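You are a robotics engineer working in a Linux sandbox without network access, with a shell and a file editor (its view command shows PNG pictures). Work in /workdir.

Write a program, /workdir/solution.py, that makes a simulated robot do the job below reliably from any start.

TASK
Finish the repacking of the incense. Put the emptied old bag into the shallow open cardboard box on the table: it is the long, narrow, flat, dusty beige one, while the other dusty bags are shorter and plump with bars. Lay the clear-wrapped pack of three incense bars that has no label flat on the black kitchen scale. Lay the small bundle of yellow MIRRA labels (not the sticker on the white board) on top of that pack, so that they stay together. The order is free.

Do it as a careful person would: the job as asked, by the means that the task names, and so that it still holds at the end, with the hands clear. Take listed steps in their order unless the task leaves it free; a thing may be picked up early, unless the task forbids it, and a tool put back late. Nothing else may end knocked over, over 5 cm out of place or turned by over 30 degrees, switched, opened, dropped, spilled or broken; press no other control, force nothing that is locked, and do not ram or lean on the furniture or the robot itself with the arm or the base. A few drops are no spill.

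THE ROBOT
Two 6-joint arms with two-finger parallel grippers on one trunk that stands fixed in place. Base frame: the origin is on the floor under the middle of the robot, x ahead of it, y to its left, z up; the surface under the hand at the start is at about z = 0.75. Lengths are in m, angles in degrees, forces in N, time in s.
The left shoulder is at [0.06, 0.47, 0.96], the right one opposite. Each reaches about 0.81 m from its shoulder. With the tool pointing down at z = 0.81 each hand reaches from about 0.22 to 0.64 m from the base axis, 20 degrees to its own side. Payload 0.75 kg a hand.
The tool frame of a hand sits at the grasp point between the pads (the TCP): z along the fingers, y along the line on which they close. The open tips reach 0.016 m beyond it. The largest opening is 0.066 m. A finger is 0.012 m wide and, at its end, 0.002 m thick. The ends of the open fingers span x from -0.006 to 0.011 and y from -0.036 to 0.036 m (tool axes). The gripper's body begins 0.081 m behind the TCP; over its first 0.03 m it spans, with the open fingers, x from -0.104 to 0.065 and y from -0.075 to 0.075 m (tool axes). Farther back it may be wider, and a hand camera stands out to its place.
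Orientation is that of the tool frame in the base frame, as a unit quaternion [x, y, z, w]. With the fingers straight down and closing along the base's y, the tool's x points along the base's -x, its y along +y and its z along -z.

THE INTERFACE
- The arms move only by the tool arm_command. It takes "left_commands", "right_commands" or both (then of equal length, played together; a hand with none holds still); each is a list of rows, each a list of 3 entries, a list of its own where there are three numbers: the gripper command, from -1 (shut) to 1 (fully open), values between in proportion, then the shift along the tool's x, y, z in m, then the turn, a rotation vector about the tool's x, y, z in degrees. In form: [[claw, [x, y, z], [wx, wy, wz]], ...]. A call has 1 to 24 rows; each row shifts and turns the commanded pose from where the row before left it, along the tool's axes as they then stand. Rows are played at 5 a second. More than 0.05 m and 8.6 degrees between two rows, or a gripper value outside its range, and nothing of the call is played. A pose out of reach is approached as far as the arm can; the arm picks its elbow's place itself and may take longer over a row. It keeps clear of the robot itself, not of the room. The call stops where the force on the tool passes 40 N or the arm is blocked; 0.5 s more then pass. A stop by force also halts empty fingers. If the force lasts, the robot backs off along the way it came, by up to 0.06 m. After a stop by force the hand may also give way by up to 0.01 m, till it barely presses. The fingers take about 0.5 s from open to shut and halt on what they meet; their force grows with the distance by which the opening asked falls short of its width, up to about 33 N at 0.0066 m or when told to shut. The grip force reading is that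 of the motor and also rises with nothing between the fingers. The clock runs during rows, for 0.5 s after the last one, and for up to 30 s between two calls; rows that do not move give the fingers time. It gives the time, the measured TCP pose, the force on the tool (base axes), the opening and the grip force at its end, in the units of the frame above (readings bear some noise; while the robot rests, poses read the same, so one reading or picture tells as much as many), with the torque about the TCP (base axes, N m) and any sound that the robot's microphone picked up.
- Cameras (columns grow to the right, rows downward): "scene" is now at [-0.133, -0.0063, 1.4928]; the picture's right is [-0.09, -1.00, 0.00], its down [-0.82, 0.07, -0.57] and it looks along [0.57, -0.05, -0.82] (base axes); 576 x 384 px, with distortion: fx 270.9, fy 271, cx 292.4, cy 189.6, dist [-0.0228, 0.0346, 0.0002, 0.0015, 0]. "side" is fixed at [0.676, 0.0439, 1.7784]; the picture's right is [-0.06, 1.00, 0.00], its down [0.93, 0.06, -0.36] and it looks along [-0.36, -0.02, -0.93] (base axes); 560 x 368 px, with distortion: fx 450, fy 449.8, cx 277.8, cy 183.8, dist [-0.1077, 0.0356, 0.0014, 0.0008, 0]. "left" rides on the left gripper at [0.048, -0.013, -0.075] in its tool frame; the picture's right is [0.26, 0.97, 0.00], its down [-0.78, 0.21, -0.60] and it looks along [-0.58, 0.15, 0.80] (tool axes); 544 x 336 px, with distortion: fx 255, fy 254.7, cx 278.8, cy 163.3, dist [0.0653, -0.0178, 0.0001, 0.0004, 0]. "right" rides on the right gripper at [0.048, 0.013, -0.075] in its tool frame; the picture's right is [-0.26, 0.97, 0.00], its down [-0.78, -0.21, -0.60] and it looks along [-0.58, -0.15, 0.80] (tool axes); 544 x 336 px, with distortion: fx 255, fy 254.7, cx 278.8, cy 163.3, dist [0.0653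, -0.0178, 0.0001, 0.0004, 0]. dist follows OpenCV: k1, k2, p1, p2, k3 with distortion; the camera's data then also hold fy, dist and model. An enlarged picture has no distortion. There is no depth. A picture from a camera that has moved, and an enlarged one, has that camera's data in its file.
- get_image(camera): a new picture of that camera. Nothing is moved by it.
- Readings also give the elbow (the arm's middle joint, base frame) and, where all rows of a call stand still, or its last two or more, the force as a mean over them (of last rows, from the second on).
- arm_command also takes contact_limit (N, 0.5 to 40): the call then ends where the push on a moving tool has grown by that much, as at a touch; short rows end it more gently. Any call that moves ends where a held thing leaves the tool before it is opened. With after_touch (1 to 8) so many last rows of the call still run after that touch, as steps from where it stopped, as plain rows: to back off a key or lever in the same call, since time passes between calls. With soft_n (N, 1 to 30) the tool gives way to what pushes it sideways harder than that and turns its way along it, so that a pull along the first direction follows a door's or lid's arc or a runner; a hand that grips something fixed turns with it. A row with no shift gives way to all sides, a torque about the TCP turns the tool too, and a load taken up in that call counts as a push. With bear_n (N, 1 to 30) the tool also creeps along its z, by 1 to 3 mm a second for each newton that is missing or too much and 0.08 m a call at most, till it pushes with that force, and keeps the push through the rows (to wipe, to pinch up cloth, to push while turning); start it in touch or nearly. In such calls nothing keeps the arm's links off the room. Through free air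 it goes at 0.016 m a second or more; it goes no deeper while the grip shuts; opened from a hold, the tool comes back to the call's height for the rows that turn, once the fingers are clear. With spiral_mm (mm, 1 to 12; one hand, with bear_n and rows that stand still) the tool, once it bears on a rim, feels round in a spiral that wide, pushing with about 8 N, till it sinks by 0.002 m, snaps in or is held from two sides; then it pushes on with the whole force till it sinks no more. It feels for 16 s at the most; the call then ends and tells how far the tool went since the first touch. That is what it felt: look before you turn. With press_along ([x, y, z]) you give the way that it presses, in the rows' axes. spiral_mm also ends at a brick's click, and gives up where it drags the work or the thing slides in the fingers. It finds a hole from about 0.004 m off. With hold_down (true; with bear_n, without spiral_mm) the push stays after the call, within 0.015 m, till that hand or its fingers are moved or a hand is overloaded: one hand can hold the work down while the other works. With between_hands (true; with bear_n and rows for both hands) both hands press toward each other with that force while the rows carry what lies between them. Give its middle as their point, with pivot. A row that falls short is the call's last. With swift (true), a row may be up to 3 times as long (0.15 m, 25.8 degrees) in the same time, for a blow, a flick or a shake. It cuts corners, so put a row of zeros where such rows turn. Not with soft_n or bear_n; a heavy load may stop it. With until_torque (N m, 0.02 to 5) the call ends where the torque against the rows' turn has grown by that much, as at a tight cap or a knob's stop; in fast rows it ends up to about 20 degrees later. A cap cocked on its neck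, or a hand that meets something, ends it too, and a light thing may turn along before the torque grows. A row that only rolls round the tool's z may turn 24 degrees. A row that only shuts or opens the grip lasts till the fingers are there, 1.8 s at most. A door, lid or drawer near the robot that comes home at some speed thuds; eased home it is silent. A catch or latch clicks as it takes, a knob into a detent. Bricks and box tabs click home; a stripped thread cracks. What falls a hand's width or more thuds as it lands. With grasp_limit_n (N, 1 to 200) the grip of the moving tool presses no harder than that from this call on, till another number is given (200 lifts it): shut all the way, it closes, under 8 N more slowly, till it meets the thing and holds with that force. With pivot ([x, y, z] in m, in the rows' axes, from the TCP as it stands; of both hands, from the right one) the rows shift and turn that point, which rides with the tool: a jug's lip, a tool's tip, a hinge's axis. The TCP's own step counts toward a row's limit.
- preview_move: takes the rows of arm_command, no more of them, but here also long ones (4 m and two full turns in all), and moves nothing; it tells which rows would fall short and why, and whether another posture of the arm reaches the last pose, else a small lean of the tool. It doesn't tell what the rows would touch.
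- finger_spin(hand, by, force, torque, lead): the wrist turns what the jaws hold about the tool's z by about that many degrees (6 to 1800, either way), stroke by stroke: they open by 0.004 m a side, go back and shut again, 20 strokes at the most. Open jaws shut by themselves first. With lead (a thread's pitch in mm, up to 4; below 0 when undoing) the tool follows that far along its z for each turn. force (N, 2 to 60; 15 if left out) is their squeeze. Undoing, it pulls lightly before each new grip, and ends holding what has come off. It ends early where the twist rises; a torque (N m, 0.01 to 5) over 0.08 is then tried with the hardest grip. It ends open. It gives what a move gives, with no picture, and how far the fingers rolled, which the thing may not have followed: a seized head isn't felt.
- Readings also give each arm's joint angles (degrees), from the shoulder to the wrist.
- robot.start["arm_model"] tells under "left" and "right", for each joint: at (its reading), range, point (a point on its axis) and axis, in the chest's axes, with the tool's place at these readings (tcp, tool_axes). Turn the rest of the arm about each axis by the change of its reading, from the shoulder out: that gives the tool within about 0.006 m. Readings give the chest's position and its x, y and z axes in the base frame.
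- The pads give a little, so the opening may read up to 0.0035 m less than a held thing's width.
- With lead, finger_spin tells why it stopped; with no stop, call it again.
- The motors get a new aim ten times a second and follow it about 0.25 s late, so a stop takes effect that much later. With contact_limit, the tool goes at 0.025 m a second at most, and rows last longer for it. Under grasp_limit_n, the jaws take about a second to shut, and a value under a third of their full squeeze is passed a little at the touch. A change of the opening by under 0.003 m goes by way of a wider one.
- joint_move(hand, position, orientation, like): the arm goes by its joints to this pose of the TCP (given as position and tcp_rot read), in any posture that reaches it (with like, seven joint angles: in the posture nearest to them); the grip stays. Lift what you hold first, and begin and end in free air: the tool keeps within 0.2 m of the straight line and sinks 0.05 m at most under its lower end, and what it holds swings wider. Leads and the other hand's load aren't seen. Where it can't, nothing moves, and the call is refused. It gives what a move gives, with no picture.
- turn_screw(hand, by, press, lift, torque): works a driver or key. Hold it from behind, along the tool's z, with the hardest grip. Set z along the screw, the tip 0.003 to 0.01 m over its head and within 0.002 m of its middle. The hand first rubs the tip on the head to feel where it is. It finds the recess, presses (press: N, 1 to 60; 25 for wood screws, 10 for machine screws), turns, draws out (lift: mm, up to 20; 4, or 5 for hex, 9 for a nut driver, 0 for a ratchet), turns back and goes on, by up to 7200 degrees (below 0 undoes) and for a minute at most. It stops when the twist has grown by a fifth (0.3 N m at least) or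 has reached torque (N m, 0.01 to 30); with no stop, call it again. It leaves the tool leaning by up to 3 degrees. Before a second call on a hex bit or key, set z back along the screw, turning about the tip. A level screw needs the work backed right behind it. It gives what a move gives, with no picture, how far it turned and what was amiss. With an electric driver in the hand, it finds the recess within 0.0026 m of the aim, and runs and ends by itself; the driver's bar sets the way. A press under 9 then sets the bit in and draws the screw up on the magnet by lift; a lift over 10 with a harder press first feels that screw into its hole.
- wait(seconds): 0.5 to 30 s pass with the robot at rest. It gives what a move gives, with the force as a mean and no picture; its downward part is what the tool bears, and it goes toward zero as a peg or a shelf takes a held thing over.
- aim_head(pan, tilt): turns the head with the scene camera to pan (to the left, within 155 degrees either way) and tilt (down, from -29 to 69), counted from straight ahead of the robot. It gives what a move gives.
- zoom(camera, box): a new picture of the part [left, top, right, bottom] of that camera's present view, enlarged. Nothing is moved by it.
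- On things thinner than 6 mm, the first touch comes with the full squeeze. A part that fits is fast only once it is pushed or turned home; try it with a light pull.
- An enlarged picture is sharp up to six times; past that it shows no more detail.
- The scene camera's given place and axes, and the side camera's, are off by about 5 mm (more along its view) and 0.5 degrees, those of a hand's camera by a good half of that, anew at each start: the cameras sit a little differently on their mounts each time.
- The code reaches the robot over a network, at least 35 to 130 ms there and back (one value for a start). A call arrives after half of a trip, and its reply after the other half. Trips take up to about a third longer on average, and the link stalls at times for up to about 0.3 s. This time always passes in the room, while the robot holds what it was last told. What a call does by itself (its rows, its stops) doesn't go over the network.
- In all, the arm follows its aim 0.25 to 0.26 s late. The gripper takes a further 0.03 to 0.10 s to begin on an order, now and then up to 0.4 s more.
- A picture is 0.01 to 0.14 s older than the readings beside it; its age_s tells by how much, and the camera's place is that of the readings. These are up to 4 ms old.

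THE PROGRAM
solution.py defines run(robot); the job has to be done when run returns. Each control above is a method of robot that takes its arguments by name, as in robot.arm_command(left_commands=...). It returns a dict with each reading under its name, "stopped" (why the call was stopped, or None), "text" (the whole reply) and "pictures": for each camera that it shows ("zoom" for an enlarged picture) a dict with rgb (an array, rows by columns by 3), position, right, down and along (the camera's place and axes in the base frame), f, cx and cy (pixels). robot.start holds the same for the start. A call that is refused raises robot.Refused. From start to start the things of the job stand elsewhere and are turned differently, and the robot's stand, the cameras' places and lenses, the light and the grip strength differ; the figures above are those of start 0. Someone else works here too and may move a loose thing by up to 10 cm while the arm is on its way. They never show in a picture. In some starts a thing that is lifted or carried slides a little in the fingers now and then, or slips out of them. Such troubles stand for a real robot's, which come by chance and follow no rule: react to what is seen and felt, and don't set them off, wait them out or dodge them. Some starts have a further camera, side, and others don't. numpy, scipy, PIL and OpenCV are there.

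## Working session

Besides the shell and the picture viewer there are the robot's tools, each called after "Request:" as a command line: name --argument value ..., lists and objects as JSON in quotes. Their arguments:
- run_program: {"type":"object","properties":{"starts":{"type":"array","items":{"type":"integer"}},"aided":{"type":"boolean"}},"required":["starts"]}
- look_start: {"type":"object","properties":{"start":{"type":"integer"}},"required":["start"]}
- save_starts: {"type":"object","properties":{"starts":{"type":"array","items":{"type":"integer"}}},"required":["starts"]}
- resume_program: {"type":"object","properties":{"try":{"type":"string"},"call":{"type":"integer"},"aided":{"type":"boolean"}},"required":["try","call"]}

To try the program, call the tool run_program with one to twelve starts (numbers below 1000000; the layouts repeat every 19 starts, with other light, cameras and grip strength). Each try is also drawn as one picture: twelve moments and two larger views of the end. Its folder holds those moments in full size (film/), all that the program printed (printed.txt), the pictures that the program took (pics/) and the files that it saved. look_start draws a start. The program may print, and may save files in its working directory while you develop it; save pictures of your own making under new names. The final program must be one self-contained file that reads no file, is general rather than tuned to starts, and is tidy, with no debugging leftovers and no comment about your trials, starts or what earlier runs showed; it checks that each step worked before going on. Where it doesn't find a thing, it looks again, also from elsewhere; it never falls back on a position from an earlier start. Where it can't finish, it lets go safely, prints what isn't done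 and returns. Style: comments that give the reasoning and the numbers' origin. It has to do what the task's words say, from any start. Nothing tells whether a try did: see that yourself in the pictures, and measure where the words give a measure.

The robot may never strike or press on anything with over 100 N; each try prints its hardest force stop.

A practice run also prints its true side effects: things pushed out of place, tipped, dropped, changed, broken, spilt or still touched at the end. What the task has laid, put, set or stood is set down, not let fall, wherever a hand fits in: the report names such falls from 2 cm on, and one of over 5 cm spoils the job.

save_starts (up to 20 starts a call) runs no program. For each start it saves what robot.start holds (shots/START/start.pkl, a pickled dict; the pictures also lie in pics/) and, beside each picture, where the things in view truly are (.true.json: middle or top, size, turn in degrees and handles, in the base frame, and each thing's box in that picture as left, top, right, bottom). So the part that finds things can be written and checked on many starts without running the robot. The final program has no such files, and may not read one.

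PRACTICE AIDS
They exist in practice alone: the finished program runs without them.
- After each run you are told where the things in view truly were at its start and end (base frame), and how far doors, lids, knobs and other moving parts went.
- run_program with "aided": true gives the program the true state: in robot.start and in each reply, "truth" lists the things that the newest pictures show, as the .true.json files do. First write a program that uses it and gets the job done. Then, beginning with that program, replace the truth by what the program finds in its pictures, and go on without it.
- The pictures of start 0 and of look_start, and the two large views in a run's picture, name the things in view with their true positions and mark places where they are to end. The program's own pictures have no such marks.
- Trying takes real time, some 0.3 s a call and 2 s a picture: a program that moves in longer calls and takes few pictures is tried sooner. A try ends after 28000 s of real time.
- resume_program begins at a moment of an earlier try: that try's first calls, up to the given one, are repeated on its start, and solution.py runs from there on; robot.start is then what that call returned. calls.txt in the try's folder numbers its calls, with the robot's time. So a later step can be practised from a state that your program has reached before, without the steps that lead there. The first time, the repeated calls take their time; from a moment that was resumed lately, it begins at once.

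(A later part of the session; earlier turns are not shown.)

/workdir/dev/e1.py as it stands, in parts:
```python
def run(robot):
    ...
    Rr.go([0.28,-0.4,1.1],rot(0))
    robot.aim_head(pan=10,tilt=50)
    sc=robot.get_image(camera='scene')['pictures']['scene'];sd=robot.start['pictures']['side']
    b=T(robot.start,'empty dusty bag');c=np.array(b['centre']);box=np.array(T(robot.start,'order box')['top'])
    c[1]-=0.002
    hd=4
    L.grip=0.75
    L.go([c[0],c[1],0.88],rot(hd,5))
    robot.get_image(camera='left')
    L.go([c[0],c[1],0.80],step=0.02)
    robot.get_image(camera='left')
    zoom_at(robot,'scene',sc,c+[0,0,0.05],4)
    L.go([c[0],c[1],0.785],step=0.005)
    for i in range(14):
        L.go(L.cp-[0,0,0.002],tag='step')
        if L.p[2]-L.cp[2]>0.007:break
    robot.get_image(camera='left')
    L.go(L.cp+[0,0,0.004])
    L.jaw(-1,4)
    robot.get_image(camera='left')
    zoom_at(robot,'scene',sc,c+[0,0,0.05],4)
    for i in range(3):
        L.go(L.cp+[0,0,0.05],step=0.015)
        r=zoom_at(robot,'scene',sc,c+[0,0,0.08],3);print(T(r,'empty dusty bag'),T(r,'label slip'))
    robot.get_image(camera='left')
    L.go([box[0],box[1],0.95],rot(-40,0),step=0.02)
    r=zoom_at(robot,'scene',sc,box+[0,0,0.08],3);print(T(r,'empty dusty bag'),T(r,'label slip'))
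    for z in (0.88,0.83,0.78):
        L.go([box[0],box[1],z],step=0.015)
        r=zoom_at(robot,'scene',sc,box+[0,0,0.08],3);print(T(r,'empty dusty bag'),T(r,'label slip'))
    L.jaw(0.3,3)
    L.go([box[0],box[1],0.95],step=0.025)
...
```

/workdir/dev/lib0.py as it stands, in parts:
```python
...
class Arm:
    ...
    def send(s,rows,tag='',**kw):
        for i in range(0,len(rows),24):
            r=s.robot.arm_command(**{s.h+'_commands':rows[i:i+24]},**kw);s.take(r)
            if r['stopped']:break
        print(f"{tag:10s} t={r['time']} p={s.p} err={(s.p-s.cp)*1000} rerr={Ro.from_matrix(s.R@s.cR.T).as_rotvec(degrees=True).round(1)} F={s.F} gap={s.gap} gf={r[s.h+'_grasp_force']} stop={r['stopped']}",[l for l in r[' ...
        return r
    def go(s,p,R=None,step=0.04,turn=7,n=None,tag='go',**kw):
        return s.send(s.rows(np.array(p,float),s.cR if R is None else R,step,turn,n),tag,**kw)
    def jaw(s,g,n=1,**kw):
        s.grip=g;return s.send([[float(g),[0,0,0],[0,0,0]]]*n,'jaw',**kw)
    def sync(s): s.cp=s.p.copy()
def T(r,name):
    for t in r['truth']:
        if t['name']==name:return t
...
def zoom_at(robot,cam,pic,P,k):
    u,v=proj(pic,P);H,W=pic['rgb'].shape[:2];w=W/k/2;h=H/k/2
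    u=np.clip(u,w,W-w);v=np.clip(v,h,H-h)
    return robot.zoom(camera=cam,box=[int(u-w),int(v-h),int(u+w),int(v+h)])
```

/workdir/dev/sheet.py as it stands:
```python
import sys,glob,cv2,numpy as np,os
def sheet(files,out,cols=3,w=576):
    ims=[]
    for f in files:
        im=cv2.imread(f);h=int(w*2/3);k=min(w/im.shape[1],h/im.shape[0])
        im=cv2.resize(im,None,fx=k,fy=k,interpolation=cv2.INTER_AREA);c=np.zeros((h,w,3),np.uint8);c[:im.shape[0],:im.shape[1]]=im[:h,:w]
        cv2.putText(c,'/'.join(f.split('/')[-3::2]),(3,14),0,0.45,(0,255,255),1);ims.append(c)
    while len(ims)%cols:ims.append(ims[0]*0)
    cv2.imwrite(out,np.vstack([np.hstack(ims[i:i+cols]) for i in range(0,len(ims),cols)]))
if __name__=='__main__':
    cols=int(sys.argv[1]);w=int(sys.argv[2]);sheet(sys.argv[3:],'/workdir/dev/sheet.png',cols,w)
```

Request:
run_program --starts '[0]' --aided true

```text
start 0: the program ran to its end; ended at 32 s after 36 calls; force stops 0; side effects: none; picture: runs/003_start0/film.png
truly, at the start (base frame, m): empty dusty bag middle [0.504, 0.117, 0.756]; order box top [0.418, 0.276, 0.756], turned -89.0 degrees; unlabelled incense pack middle [0.353, -0.04, 0.756], turned 58.0 degrees; kitchen scale pan top [0.468, -0.25, 0.768], turned -90.0 degrees; bundle of mirra labels middle [0.555, -0.006, 0.755], turned 30.0 degrees; open order box middle [0.418, 0.276, 0.787], turned -89.0 degrees; label slip middle [0.479, 0.115, 0.751], its own corners [[0.455, 0.124, 0.751], [0.456, 0.103, 0.751], [0.504, 0.107, 0.751], [0.502, 0.128, 0.751]], 100% lying open; kitchen scale tare button middle [0.364, -0.305, 0.769], slid to -0.0 (shut 0.0, open 0.002); kitchen scale middle [0.45, -0.25, 0.759], turned -90.0 degrees; packing tape roll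 middle [0.387, -0.421, 0.774], turned -90.0 degrees
truly, at the end (base frame, m): empty dusty bag middle [0.504, 0.117, 0.756]; order box top [0.418, 0.276, 0.756], turned -89.0 degrees; unlabelled incense pack middle [0.353, -0.04, 0.756], turned 58.0 degrees; kitchen scale pan top [0.468, -0.25, 0.768], turned -90.0 degrees; bundle of mirra labels middle [0.555, -0.006, 0.755], turned 30.0 degrees; packing tape roll middle [0.387, -0.421, 0.774], turned -90.0 degrees; kitchen scale tare button middle [0.364, -0.305, 0.769], slid to -0.0 (shut 0.0, open 0.002); new cellophane bag middle [0.399, 0.477, 0.755]; sealed bundle of cellophane bags middle [0.404, 0.471, 0.752], its own corners [[0.294, 0.568, 0.753], [0.261, 0.506, 0.753], [0.514, 0.375, 0.752], [0.547, 0.437, 0.753]], 100% lying open; crumpled empty bag middle [0.398, 0.603, 0.762]; crumpled empty bag middle [0.459, 0.532, 0.757]; open order box middle [0.418, 0.276, 0.787], turned -89.0 degrees; kitchen scale middle [0.45, -0.25, 0.759], turned -90.0 degrees; mobile phone middle [0.525, -0.515, 0.754], turned -82.0 degrees; new cellophane bag middle [0.438, -0.625, 0.75]
truly, parts that move: kitchen scale tare button slides from 0 (shut) to 2 (open) mm: -0 at the start, -0 to -0 on the way, -0 at the end
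1], [0.502, 0.128, 0.751]], 'lies_open': 1.0}
go         t=22.6 p=[0.4187 0.2742 0.8872] err=[ 0.7 -1.8  7.2] rerr=[-0.6 -0.4  0.1] F=[ 3.2 -1.1  6.1] gap=0.0 gf=26.3 stop=None []
{'name': 'empty dusty bag', 'centre': [0.504, 0.117, 0.756], 'corners': [[0.654, 0.107, 0.753], [0.65, 0.154, 0.753], [0.351, 0.123, 0.752], [0.356, 0.081, 0.752]], 'top_z': 0.765} {'name': 'label slip', 'centre': [0.479, 0.115, 0.751], 'corners': [[0.504, 0.107, 0.751], [0.502, 0.128, 0.751], [0.455, 0.124, 0.751], [0.456, 0.103, 0.751]], 'top_z': 0.751, 'own_corners': [[0.455, 0.124, 0.751], [0.456, 0.103, 0.751], [0.504, 0.107, 0.751], [0.502, 0.128, 0.751]], 'lies_open': 1.0}
go         t=24.2 p=[0.4198 0.2739 0.8376] err=[ 1.8 -2.1  7.6] rerr=[-0.6 -0.4  0.2] F=[ 3.5 -1.2  5.4] gap=0.0 gf=25.7 stop=None []
{'name': 'empty dusty bag', 'centre': [0.504, 0.117, 0.756], 'corners': [[0.654, 0.107, 0.753], [0.65, 0.154, 0.753], [0.351, 0.123, 0.752], [0.356, 0.081, 0.752]], 'top_z': 0.765} {'name': 'label slip', 'centre': [0.479, 0.115, 0.751], 'corners': [[0.504, 0.107, 0.751], [0.502, 0.128, 0.751], [0.455, 0.124, 0.751], [0.456, 0.103, 0.751]], 'top_z': 0.751, 'own_corners': [[0.455, 0.124, 0.751], [0.456, 0.103, 0.751], [0.504, 0.107, 0.751], [0.502, 0.128, 0.751]], 'lies_open': 1.0}
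go         t=25.7 p=[0.4203 0.2732 0.7886] err=[ 2.3 -2.8  8.6] rerr=[-0.7 -0.3  0.3] F=[ 4.  -1.6  5.2] gap=0.0 gf=25.7 stop=None []
{'name': 'empty dusty bag', 'centre': [0.504, 0.117, 0.756], 'corners': [[0.654, 0.107, 0.753], [0.65, 0.154, 0.753], [0.351, 0.123, 0.752], [0.356, 0.081, 0.752]], 'top_z': 0.765} {'name': 'label slip', 'centre': [0.479, 0.115, 0.751], 'corners': [[0.504, 0.107, 0.751], [0.502, 0.128, 0.751], [0.455, 0.124, 0.751], [0.456, 0.103, 0.751]], 'top_z': 0.751, 'own_corners': [[0.455, 0.124, 0.751], [0.456, 0.103, 0.751], [0.504, 0.107, 0.751], [0.502, 0.128, 0.751]], 'lies_open': 1.0}
jaw        t=27.2 p=[0.4186 0.274  0.7863] err=[ 0.6 -2.   6.3] rerr=[-0.5 -0.2  0.1] F=[ 4.4 -2.3  4.8] gap=0.0427 gf=0.1 stop=None []
go         t=29.2 p=[0.4141 0.2752 0.9389] err=[ -3.9  -0.8 -11.1] rerr=[ 0.2  1.6 -0.1] F=[-2.2  1.1 -8. ] gap=0.0427 gf=0.1 stop=None []
go         t=31.3 p=[0.281  0.4484 1.0964] err=[ 1.  -1.6 -3.6] rerr=[-0.7  0.8 -0.3] F=[-0.8 -0.6 -8.4] gap=0.0427 gf=0.1 stop=None []
{'name': 'empty dusty bag', 'centre': [0.504, 0.117, 0.756], 'corners': [[0.654, 0.107, 0.753], [0.65, 0.154, 0.753], [0.351, 0.123, 0.752], [0.356, 0.081, 0.752]], 'top_z': 0.765} None
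```

```bash
cd /workdir; grep -v '^{' runs/003_start0/printed.txt | cut -c1-250; python3 dev/sheet.py 3 544 $(ls runs/003_start0/pics/*.png | grep -v /000_ | head -9)
```

```text
go         t=2.2 p=[ 0.2813 -0.3983  1.0963] err=[ 1.3  1.7 -3.7] rerr=[0.5 0.2 0.1] F=[11.4  4.6  4.5] gap=0.0659 gf=0.0 stop=None []
go         t=5.6 p=[0.4995 0.1155 0.883 ] err=[-4.5  0.5  3. ] rerr=[0.1 0.8 0. ] F=[-19.2  16.1  -2.1] gap=0.058 gf=0.1 stop=None []
go         t=7.3 p=[0.5049 0.1116 0.8072] err=[ 0.9 -3.4  7.2] rerr=[-0.5  0.  -0.1] F=[ 4.8 -3.4  4.4] gap=0.058 gf=0.0 stop=None []
go         t=9.0 p=[0.5049 0.1119 0.7922] err=[ 0.9 -3.1  7.2] rerr=[-0.6 -0.1 -0. ] F=[ 5.9 -3.1  4.7] gap=0.058 gf=0.0 stop=None []
step       t=9.8 p=[0.5045 0.1123 0.7894] err=[ 0.5 -2.7  6.4] rerr=[-0.4  0.1 -0. ] F=[ 1.2 -0.3  4.7] gap=0.058 gf=0.0 stop=None []
step       t=10.6 p=[0.5047 0.1122 0.7884] err=[ 0.7 -2.8  7.4] rerr=[-0.5 -0.1 -0.1] F=[ 5.5 -3.9  4.4] gap=0.058 gf=0.0 stop=None []
go         t=11.6 p=[0.5044 0.1125 0.788 ] err=[ 0.4 -2.5  3. ] rerr=[-0.5  0.1 -0.1] F=[0.5 0.  2. ] gap=0.058 gf=0.1 stop=None []
jaw        t=13.4 p=[0.504  0.1129 0.7876] err=[ 0.  -2.1  2.6] rerr=[-0.4  0.2 -0.1] F=[ 4.  -3.8  1.7] gap=0.0 gf=26.2 stop=None []
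go         t=15.0 p=[0.498  0.1189 0.8147] err=[ -6.    3.9 -20.3] rerr=[ 1.4  2.1 -0. ] F=[-3.1  1.6 -7.2] gap=0.0 gf=25.2 stop=None []
go         t=16.6 p=[0.4999 0.118  0.8639] err=[ -4.1   3.  -21.1] rerr=[ 1.4  2.1 -0. ] F=[-2.   1.9 -8. ] gap=0.0 gf=26.0 stop=None []
go         t=18.1 p=[0.5015 0.1162 0.9143] err=[ -2.5   1.2 -20.7] rerr=[ 1.4  2.1 -0. ] F=[-3.3  0.6 -8.9] gap=0.0 gf=25.5 stop=None []
go         t=20.9 p=[0.4182 0.2728 0.9448] err=[ 0.2 -3.2 -5.2] rerr=[0.2 1.2 0.1] F=[14.4 -8.4  0.3] gap=0.0 gf=25.9 stop=None []
go         t=22.6 p=[0.4187 0.2742 0.8872] err=[ 0.7 -1.8  7.2] rerr=[-0.6 -0.4  0.1] F=[ 3.2 -1.1  6.1] gap=0.0 gf=26.3 stop=None []
go         t=24.2 p=[0.4198 0.2739 0.8376] err=[ 1.8 -2.1  7.6] rerr=[-0.6 -0.4  0.2] F=[ 3.5 -1.2  5.4] gap=0.0 gf=25.7 stop=None []
go         t=25.7 p=[0.4203 0.2732 0.7886] err=[ 2.3 -2.8  8.6] rerr=[-0.7 -0.3  0.3] F=[ 4.  -1.6  5.2] gap=0.0 gf=25.7 stop=None []
jaw        t=27.2 p=[0.4186 0.274  0.7863] err=[ 0.6 -2.   6.3] rerr=[-0.5 -0.2  0.1] F=[ 4.4 -2.3  4.8] gap=0.0427 gf=0.1 stop=None []
go         t=29.2 p=[0.4141 0.2752 0.9389] err=[ -3.9  -0.8 -11.1] rerr=[ 0.2  1.6 -0.1] F=[-2.2  1.1 -8. ] gap=0.0427 gf=0.1 stop=None []
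go         t=31.3 p=[0.281  0.4484 1.0964] err=[ 1.  -1.6 -3.6] rerr=[-0.7  0.8 -0.3] F=[-0.8 -0.6 -8.4] gap=0.0427 gf=0.1 stop=None []
```

View /workdir/dev/sheet.png

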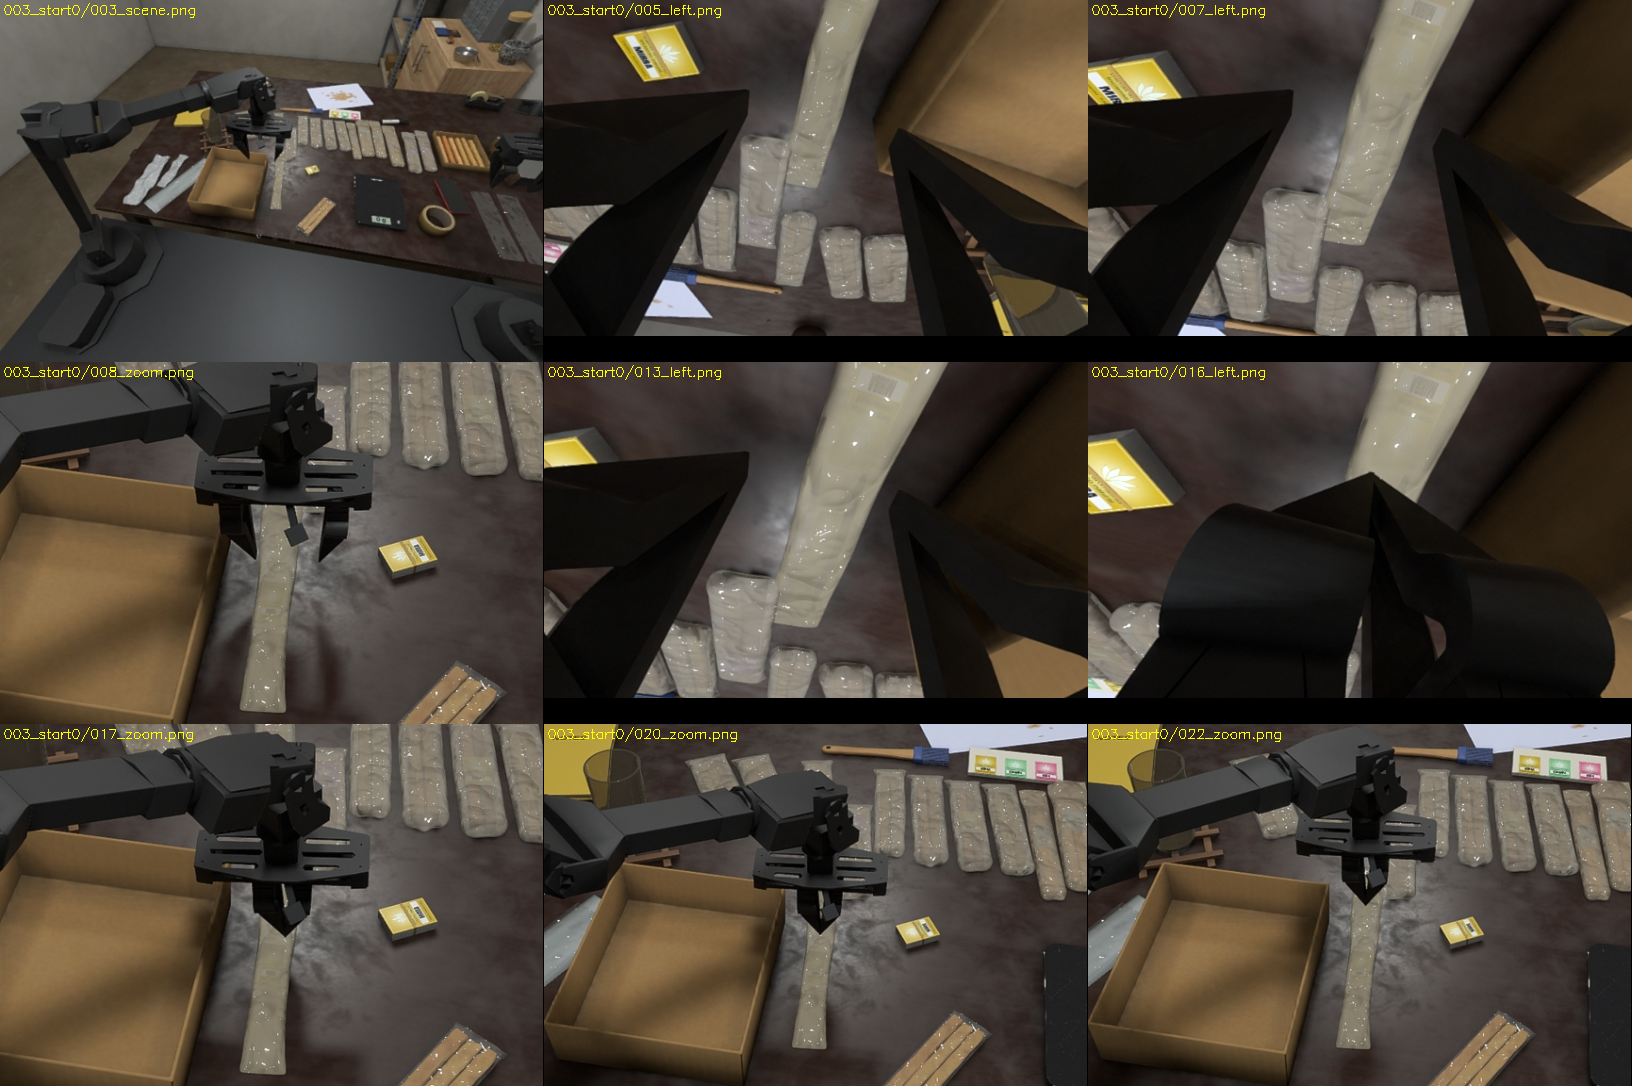

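```bash
cd /workdir; python3 - <<'E'
s=open('dev/e1.py').read()
a=s.index("    L.go([c[0],c[1],0.785]");b=s.index("    L.jaw(-1,4)")
s=s[:a]+'''    L.go([c[0],c[1],0.775],step=0.005)
    for i in range(12):
        L.go(L.cp-[0,0,0.003],tag='step')
    robot.get_image(camera='left')
    L.go([c[0],c[1],0.82],step=0.01)
    L.go([c[0],c[1],0.785],step=0.01)
    L.go([c[0],c[1],0.735],step=0.004,contact_limit=4)
    L.send([[L.grip,[0,0,0],[0,0,0]]]*3,'still')
    robot.get_image(camera='left')
'''+s[b:]
s=s.replace("print(T(r,'empty dusty bag'),T(r,'label slip'))","print(T(r,'empty dusty bag'),(T(r,'label slip') or {}).get('centre'))")
s=s.replace("    robot.get_image(camera='left')\n    L.go([c[0],c[1],0.80],step=0.02)\n    robot.get_image(camera='left')\n    zoom_at(robot,'scene',sc,c+[0,0,0.05],4)\n","    L.go([c[0],c[1],0.80],step=0.02)\n")
s=s.replace("    for i in range(3):\n        L.go(L.cp+","    L.sync()\n    for i in range(3):\n        L.go(L.cp+")
open('dev/e1.py','w').write(s)
E
cat dev/lib0.py dev/e1.py > solution.py
```

```text
(no output)
```

Request:
run_program --starts '[0]' --aided true

```text
start 0: the program ran to its end; ended at 47 s after 47 calls; force stops 0; side effects: label slip was pushed out of place; picture: runs/004_start0/film.png
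truly, at the start (base frame, m): empty dusty bag middle [0.504, 0.117, 0.756]; order box top [0.418, 0.276, 0.756], turned -89.0 degrees; unlabelled incense pack middle [0.353, -0.04, 0.756], turned 58.0 degrees; kitchen scale pan top [0.468, -0.25, 0.768], turned -90.0 degrees; bundle of mirra labels middle [0.555, -0.006, 0.755], turned 30.0 degrees; open order box middle [0.418, 0.276, 0.787], turned -89.0 degrees; label slip middle [0.479, 0.115, 0.751], its own corners [[0.455, 0.124, 0.751], [0.456, 0.103, 0.751], [0.504, 0.107, 0.751], [0.502, 0.128, 0.751]], 100% lying open; kitchen scale tare button middle [0.364, -0.305, 0.769], slid to -0.0 (shut 0.0, open 0.002); kitchen scale middle [0.45, -0.25, 0.759], turned -90.0 degrees; packing tape roll middle [0.387, -0.421, 0.774], turned -90.0 degrees
truly, at the end (base frame, m): empty dusty bag middle [0.399, 0.258, 0.789]; order box top [0.416, 0.278, 0.756], turned -88.0 degrees; unlabelled incense pack middle [0.353, -0.04, 0.756], turned 58.0 degrees; kitchen scale pan top [0.468, -0.25, 0.768], turned -90.0 degrees; bundle of mirra labels middle [0.555, -0.006, 0.755], turned 30.0 degrees; packing tape roll middle [0.387, -0.421, 0.774], turned -90.0 degrees; kitchen scale tare button middle [0.364, -0.305, 0.769], slid to -0.0 (shut 0.0, open 0.002); new cellophane bag middle [0.399, 0.477, 0.755]; sealed bundle of cellophane bags middle [0.404, 0.471, 0.752], its own corners [[0.294, 0.568, 0.753], [0.261, 0.506, 0.753], [0.514, 0.375, 0.752], [0.547, 0.437, 0.753]], 100% lying open; label slip middle [0.402, 0.282, 0.782], its own corners [[0.389, 0.296, 0.765], [0.38, 0.294, 0.784], [0.417, 0.269, 0.8], [0.425, 0.268, 0.78]], 43% lying open; crumpled empty bag middle [0.398, 0.603, 0.762]; crumpled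 empty bag middle [0.459, 0.532, 0.757]; open order box middle [0.416, 0.277, 0.787], turned -88.0 degrees; kitchen scale middle [0.45, -0.25, 0.759], turned -90.0 degrees; mobile phone middle [0.525, -0.515, 0.754], turned -82.0 degrees; new cellophane bag middle [0.438, -0.625, 0.75]
truly, parts that move: kitchen scale tare button slides from 0 (shut) to 2 (open) mm: -0 at the start, -0 to -0 on the way, -0 at the end
: 'empty dusty bag', 'centre': [0.488, 0.104, 0.819], 'corners': [[0.591, 0.119, 0.763], [0.589, 0.159, 0.76], [0.361, 0.063, 0.83], [0.382, 0.026, 0.835]], 'top_z': 0.859} [0.475, 0.107, 0.843]
go         t=33.1 p=[0.5013 0.1146 0.8979] err=[ -4.1   3.3 -18.3] rerr=[0.5 1.5 0. ] F=[-2.1  1.  -8.5] gap=0.0016 gf=32.0 stop=None []
{'name': 'empty dusty bag', 'centre': [0.486, 0.102, 0.867], 'corners': [[0.579, 0.114, 0.8], [0.578, 0.154, 0.802], [0.362, 0.064, 0.881], [0.383, 0.027, 0.886]], 'top_z': 0.91} [0.476, 0.107, 0.894]
go         t=36.1 p=[0.4173 0.2763 0.9434] err=[-0.7  0.3 -6.6] rerr=[-0.6  0.5  0. ] F=[14.5 -9.1  1.3] gap=0.0016 gf=33.2 stop=None []
{'name': 'empty dusty bag', 'centre': [0.399, 0.266, 0.915], 'corners': [[0.496, 0.214, 0.848], [0.285, 0.337, 0.93], [0.275, 0.295, 0.935], [0.465, 0.182, 0.847]], 'top_z': 0.954} [0.397, 0.288, 0.939]
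go         t=37.8 p=[0.4201 0.2772 0.8876] err=[2.1 1.2 7.6] rerr=[-1.5 -1.2 -0.1] F=[ 4.  -1.1  5.5] gap=0.0016 gf=33.1 stop=None []
{'name': 'empty dusty bag', 'centre': [0.395, 0.26, 0.863], 'corners': [[0.467, 0.191, 0.8], [0.288, 0.335, 0.87], [0.278, 0.294, 0.875], [0.454, 0.165, 0.824]], 'top_z': 0.898} [0.4, 0.287, 0.882]
go         t=39.3 p=[0.4228 0.2755 0.8378] err=[ 4.8 -0.5  7.8] rerr=[-1.5 -1.2  0. ] F=[ 3.3 -1.1  5.2] gap=0.0016 gf=33.7 stop=None []
{'name': 'empty dusty bag', 'centre': [0.395, 0.257, 0.826], 'corners': [[0.463, 0.186, 0.795], [0.29, 0.334, 0.823], [0.28, 0.293, 0.828], [0.452, 0.161, 0.822]], 'top_z': 0.848} [0.403, 0.286, 0.833]
go         t=40.8 p=[0.4228 0.2737 0.787 ] err=[ 4.8 -2.3  7. ] rerr=[-1.5 -1.2 -0.1] F=[ 2.8 -2.4  5.4] gap=0.0016 gf=32.5 stop=None []
{'name': 'empty dusty bag', 'centre': [0.399, 0.257, 0.793], 'corners': [[0.476, 0.181, 0.797], [0.301, 0.342, 0.807], [0.29, 0.302, 0.816], [0.45, 0.16, 0.822]], 'top_z': 0.827} [0.403, 0.284, 0.782]
jaw        t=42.4 p=[0.4211 0.2744 0.7847] err=[ 3.1 -1.6  4.7] rerr=[-1.3 -0.9 -0.1] F=[-3.9  2.5  3.4] gap=0.0422 gf=0.0 stop=None []
go         t=44.4 p=[0.4162 0.2778 0.9398] err=[ -1.8   1.8 -10.2] rerr=[-0.4  1.2 -0.2] F=[-2.2 -0.4 -8.1] gap=0.0422 gf=0.0 stop=None []
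go         t=46.4 p=[0.2819 0.4551 1.089 ] err=[  1.9   5.1 -11. ] rerr=[-1.4  0.2 -0.7] F=[-0.5 -1.  -9. ] gap=0.0422 gf=0.1 stop=None []
{'name': 'empty dusty bag', 'centre': [0.399, 0.258, 0.789], 'corners': [[0.473, 0.177, 0.799], [0.312, 0.358, 0.759], [0.289, 0.323, 0.765], [0.448, 0.156, 0.817]], 'top_z': 0.828} [0.402, 0.282, 0.782]
```

```bash
cd /workdir; d=$(ls -d runs/* | tail -1); cat $d/printed.txt | cut -c1-330; python3 dev/sheet.py 4 480 $(ls $d/pics/*.png | grep -v /000_ | tail -n +2| head -16)
```

```text
go         t=2.2 p=[ 0.2813 -0.3983  1.0963] err=[ 1.3  1.7 -3.7] rerr=[0.5 0.2 0.1] F=[11.4  4.6  4.5] gap=0.0659 gf=0.0 stop=None []
go         t=5.6 p=[0.5002 0.1158 0.8829] err=[-3.8  0.8  2.9] rerr=[-0.1  0.6  0. ] F=[-19.5  16.3  -2.2] gap=0.058 gf=0.1 stop=None []
go         t=7.2 p=[0.5053 0.1122 0.8073] err=[ 1.3 -2.8  7.3] rerr=[-0.6 -0.1 -0.1] F=[ 4.5 -4.3  4.8] gap=0.058 gf=0.0 stop=None []
go         t=9.1 p=[0.505  0.113  0.7801] err=[ 1.  -2.   5.1] rerr=[-0.5  0.  -0. ] F=[ 0.  -0.7  3.8] gap=0.058 gf=0.1 stop=None []
step       t=9.9 p=[0.505  0.1127 0.778 ] err=[ 1.  -2.3  6. ] rerr=[-0.5  0.  -0. ] F=[ 0.9 -0.8  4. ] gap=0.058 gf=0.0 stop=None []
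step       t=10.7 p=[0.5051 0.1127 0.7749] err=[ 1.1 -2.3  5.9] rerr=[-0.5  0.1 -0.1] F=[ 2.1 -1.3  4.4] gap=0.058 gf=0.1 stop=None []
step       t=11.5 p=[0.5049 0.1128 0.7719] err=[ 0.9 -2.2  5.9] rerr=[-0.5  0.1 -0.1] F=[ 1.9 -1.1  4.6] gap=0.058 gf=0.1 stop=None []
step       t=12.3 p=[0.5052 0.1128 0.7687] err=[ 1.2 -2.2  5.7] rerr=[-0.5  0.1 -0.1] F=[ 1.9 -0.4  4.4] gap=0.058 gf=0.1 stop=None []
step       t=13.2 p=[0.5051 0.1127 0.7665] err=[ 1.1 -2.3  6.5] rerr=[-0.6 -0.1 -0.1] F=[ 5.1 -5.1  5. ] gap=0.058 gf=0.0 stop=None []
step       t=14.0 p=[0.5052 0.1128 0.7662] err=[ 1.2 -2.2  9.2] rerr=[-0.6 -0.2 -0. ] F=[ 2.9 -2.2 10.4] gap=0.0579 gf=0.6 stop=None []
step       t=14.8 p=[0.5053 0.1127 0.7662] err=[ 1.3 -2.3 12.2] rerr=[-0.6 -0.3 -0. ] F=[-3.4  2.5 12.7] gap=0.0583 gf=1.1 stop=None []
step       t=15.6 p=[0.5054 0.1126 0.7662] err=[ 1.4 -2.4 15.2] rerr=[-0.7 -0.2  0.1] F=[-6.1  4.2 14.9] gap=0.0586 gf=2.2 stop=None []
step       t=16.4 p=[0.5056 0.1125 0.7662] err=[ 1.6 -2.5 18.2] rerr=[-0.8 -0.2  0.2] F=[-10.3   6.8  17.3] gap=0.0586 gf=2.7 stop=None []
step       t=17.2 p=[0.5057 0.1125 0.766 ] err=[ 1.7 -2.5 21. ] rerr=[-0.6 -0.3  0.2] F=[-13.8  10.2  20.3] gap=0.0589 gf=3.3 stop=None []
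step       t=18.0 p=[0.5058 0.1124 0.766 ] err=[ 1.8 -2.6 24. ] rerr=[-0.6 -0.3  0.3] F=[-18.2  13.8  25.2] gap=0.0594 gf=4.3 stop=None []
step       t=18.9 p=[0.506  0.1123 0.766 ] err=[ 2.  -2.7 27. ] rerr=[-0.6 -0.4  0.6] F=[-13.2  11.   27.7] gap=0.0595 gf=5.5 stop=None []
go         t=21.4 p=[0.4983 0.1175 0.799 ] err=[ -5.7   2.5 -21. ] rerr=[ 1.4  2.  -0. ] F=[-4.2  1.7 -6.9] gap=0.0578 gf=0.0 stop=None []
go         t=22.8 p=[0.5059 0.1113 0.7932] err=[ 1.9 -3.7  8.2] rerr=[-0.5 -0.2 -0.1] F=[ 5.4 -3.2  5. ] gap=0.0578 gf=0.1 stop=None []
go         t=25.3 p=[0.505  0.1122 0.7661] err=[ 1.  -2.8 31.1] rerr=[-0.4  0.1 -0. ] F=[-10.9   9.1  -0.6] gap=0.0578 gf=0.0 stop=stopped in row 9 (left hand): the force on the tool changed by as much as was asked; the commanded pose now lies on the row's line, as far along as the tool got ["stopped in row 9 (left hand): the fo
still      t=26.5 p=[0.5051 0.1121 0.7663] err=[ 1.1 -2.9 31.3] rerr=[-0.4  0.1 -0. ] F=[-10.    8.6   0.5] gap=0.0578 gf=0.0 stop=None []
jaw        t=28.4 p=[0.5054 0.1113 0.7662] err=[ 1.4 -3.7 31.2] rerr=[-0.7 -0.1 -0. ] F=[ 8.3 -6.2  0.4] gap=0.0016 gf=32.9 stop=None []
go         t=30.1 p=[0.5006 0.1152 0.7966] err=[ -4.8   3.9 -19.6] rerr=[0.4 1.3 0. ] F=[-2.8  1.8 -8.4] gap=0.0016 gf=32.7 stop=None []
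{'name': 'empty dusty bag', 'centre': [0.502, 0.101, 0.781], 'corners': [[0.638, 0.108, 0.751], [0.634, 0.153, 0.754], [0.36, 0.063, 0.778], [0.381, 0.026, 0.782]], 'top_z': 0.809} [0.475, 0.106, 0.793]
go         t=31.6 p=[0.5003 0.1156 0.8468] err=[ -5.1   4.3 -19.4] rerr=[0.5 1.5 0. ] F=[-2.7  1.3 -8.1] gap=0.0016 gf=33.3 stop=None []
{'name': 'empty dusty bag', 'centre': [0.488, 0.104, 0.819], 'corners': [[0.591, 0.119, 0.763], [0.589, 0.159, 0.76], [0.361, 0.063, 0.83], [0.382, 0.026, 0.835]], 'top_z': 0.859} [0.475, 0.107, 0.843]
go         t=33.1 p=[0.5013 0.1146 0.8979] err=[ -4.1   3.3 -18.3] rerr=[0.5 1.5 0. ] F=[-2.1  1.  -8.5] gap=0.0016 gf=32.0 stop=None []
{'name': 'empty dusty bag', 'centre': [0.486, 0.102, 0.867], 'corners': [[0.579, 0.114, 0.8], [0.578, 0.154, 0.802], [0.362, 0.064, 0.881], [0.383, 0.027, 0.886]], 'top_z': 0.91} [0.476, 0.107, 0.894]
go         t=36.1 p=[0.4173 0.2763 0.9434] err=[-0.7  0.3 -6.6] rerr=[-0.6  0.5  0. ] F=[14.5 -9.1  1.3] gap=0.0016 gf=33.2 stop=None []
{'name': 'empty dusty bag', 'centre': [0.399, 0.266, 0.915], 'corners': [[0.496, 0.214, 0.848], [0.285, 0.337, 0.93], [0.275, 0.295, 0.935], [0.465, 0.182, 0.847]], 'top_z': 0.954} [0.397, 0.288, 0.939]
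go         t=37.8 p=[0.4201 0.2772 0.8876] err=[2.1 1.2 7.6] rerr=[-1.5 -1.2 -0.1] F=[ 4.  -1.1  5.5] gap=0.0016 gf=33.1 stop=None []
{'name': 'empty dusty bag', 'centre': [0.395, 0.26, 0.863], 'corners': [[0.467, 0.191, 0.8], [0.288, 0.335, 0.87], [0.278, 0.294, 0.875], [0.454, 0.165, 0.824]], 'top_z': 0.898} [0.4, 0.287, 0.882]
go         t=39.3 p=[0.4228 0.2755 0.8378] err=[ 4.8 -0.5  7.8] rerr=[-1.5 -1.2  0. ] F=[ 3.3 -1.1  5.2] gap=0.0016 gf=33.7 stop=None []
{'name': 'empty dusty bag', 'centre': [0.395, 0.257, 0.826], 'corners': [[0.463, 0.186, 0.795], [0.29, 0.334, 0.823], [0.28, 0.293, 0.828], [0.452, 0.161, 0.822]], 'top_z': 0.848} [0.403, 0.286, 0.833]
go         t=40.8 p=[0.4228 0.2737 0.787 ] err=[ 4.8 -2.3  7. ] rerr=[-1.5 -1.2 -0.1] F=[ 2.8 -2.4  5.4] gap=0.0016 gf=32.5 stop=None []
{'name': 'empty dusty bag', 'centre': [0.399, 0.257, 0.793], 'corners': [[0.476, 0.181, 0.797], [0.301, 0.342, 0.807], [0.29, 0.302, 0.816], [0.45, 0.16, 0.822]], 'top_z': 0.827} [0.403, 0.284, 0.782]
jaw        t=42.4 p=[0.4211 0.2744 0.7847] err=[ 3.1 -1.6  4.7] rerr=[-1.3 -0.9 -0.1] F=[-3.9  2.5  3.4] gap=0.0422 gf=0.0 stop=None []
go         t=44.4 p=[0.4162 0.2778 0.9398] err=[ -1.8   1.8 -10.2] rerr=[-0.4  1.2 -0.2] F=[-2.2 -0.4 -8.1] gap=0.0422 gf=0.0 stop=None []
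go         t=46.4 p=[0.2819 0.4551 1.089 ] err=[  1.9   5.1 -11. ] rerr=[-1.4  0.2 -0.7] F=[-0.5 -1.  -9. ] gap=0.0422 gf=0.1 stop=None []
{'name': 'empty dusty bag', 'centre': [0.399, 0.258, 0.789], 'corners': [[0.473, 0.177, 0.799], [0.312, 0.358, 0.759], [0.289, 0.323, 0.765], [0.448, 0.156, 0.817]], 'top_z': 0.828} [0.402, 0.282, 0.782]
```

View /workdir/dev/sheet.png

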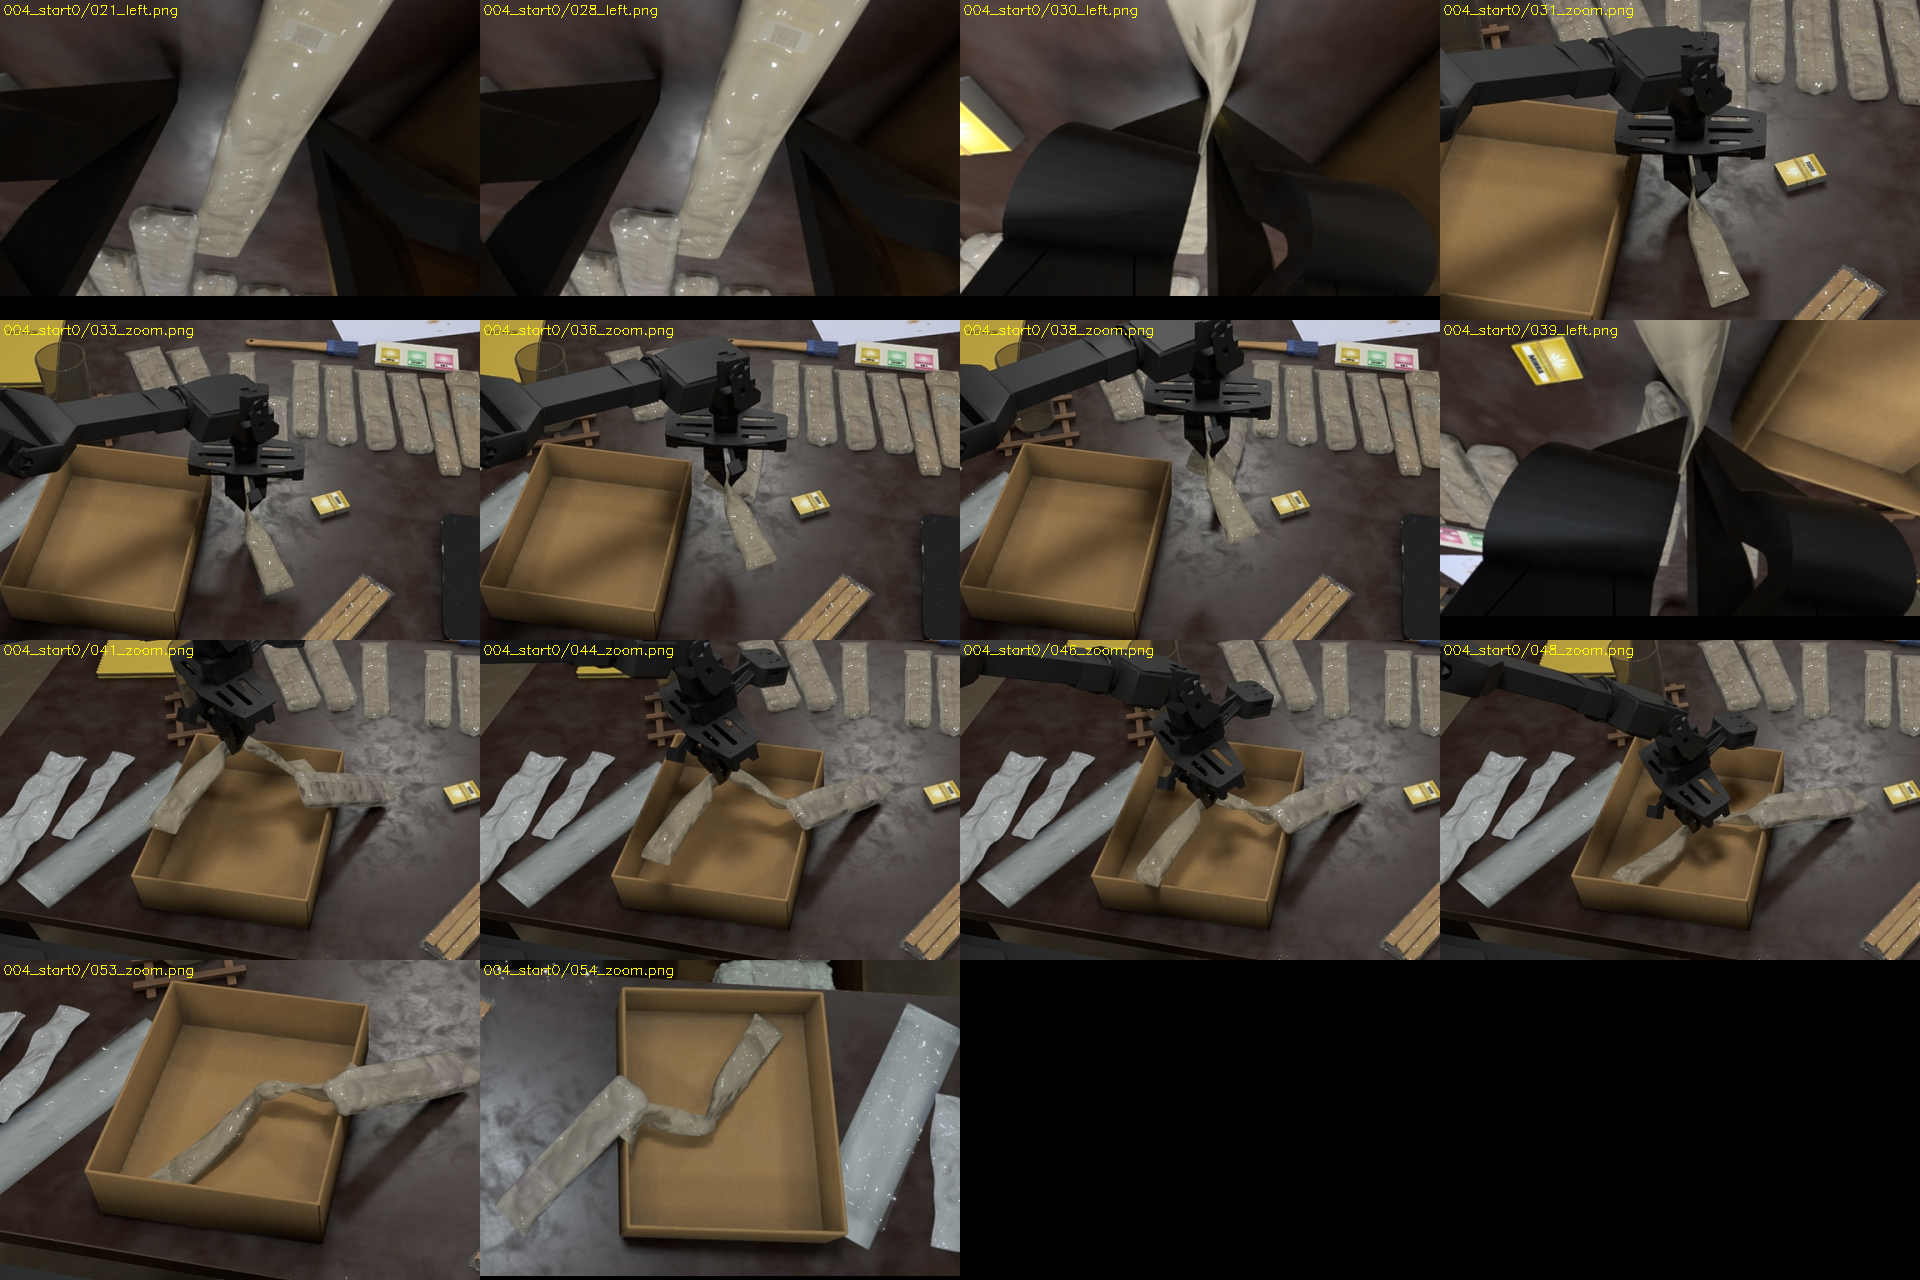

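View /workdir/runs/004_start0/film.png

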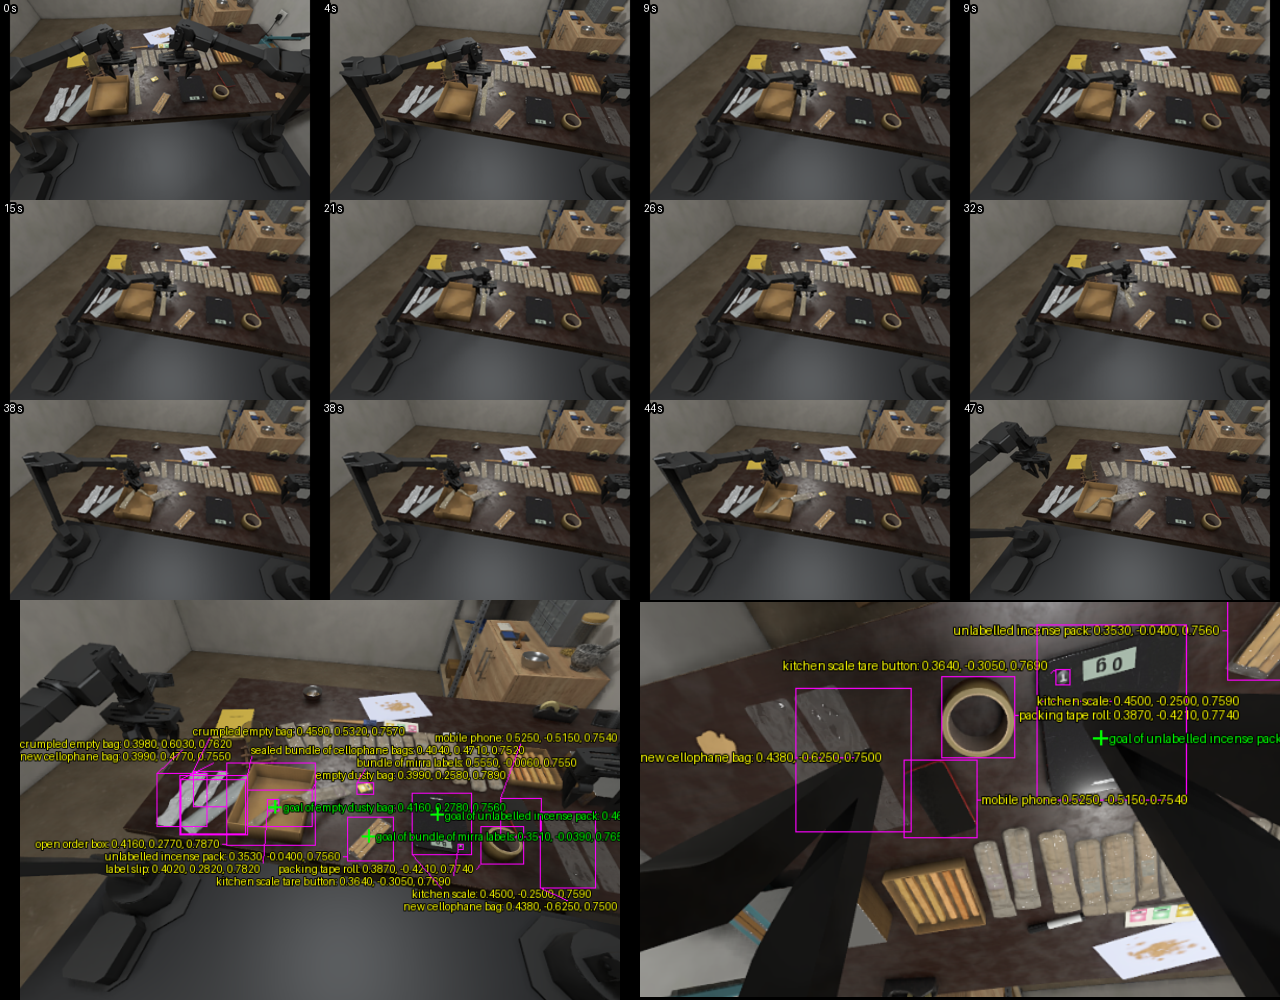

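```bash
cd /workdir; ls runs/004_start0/film; python3 - <<'E'
import cv2,numpy as np
def c(f,x0,y0,x1,y1,k):
    im=cv2.imread(f)[y0:y1,x0:x1];return cv2.resize(im,(600,500),interpolation=cv2.INTER_CUBIC)
d='runs/004_start0/pics/'
a=[c(d+'021_left.png',120,190,300,336,3),c('runs/003_start0/pics/013_left.png',130,180,310,330,3),c('runs/002_start0/pics/011_zoom.png',230,260,360,368,3),
c(d+'038_zoom.png',220,100,400,250,3),c(d+'041_zoom.png',280,90,480,250,3),c(d+'054_zoom.png',60,90,260,250,3)]
cv2.imwrite('dev/sheet.png',np.vstack([np.hstack(a[:3]),np.hstack(a[3:])]))
E
```

```text
00_0s.png
01_4s.png
02_9s.png
03_9s.png
04_15s.png
05_21s.png
06_26s.png
07_32s.png
08_38s.png
09_38s.png
10_44s.png
11_47s.png
```

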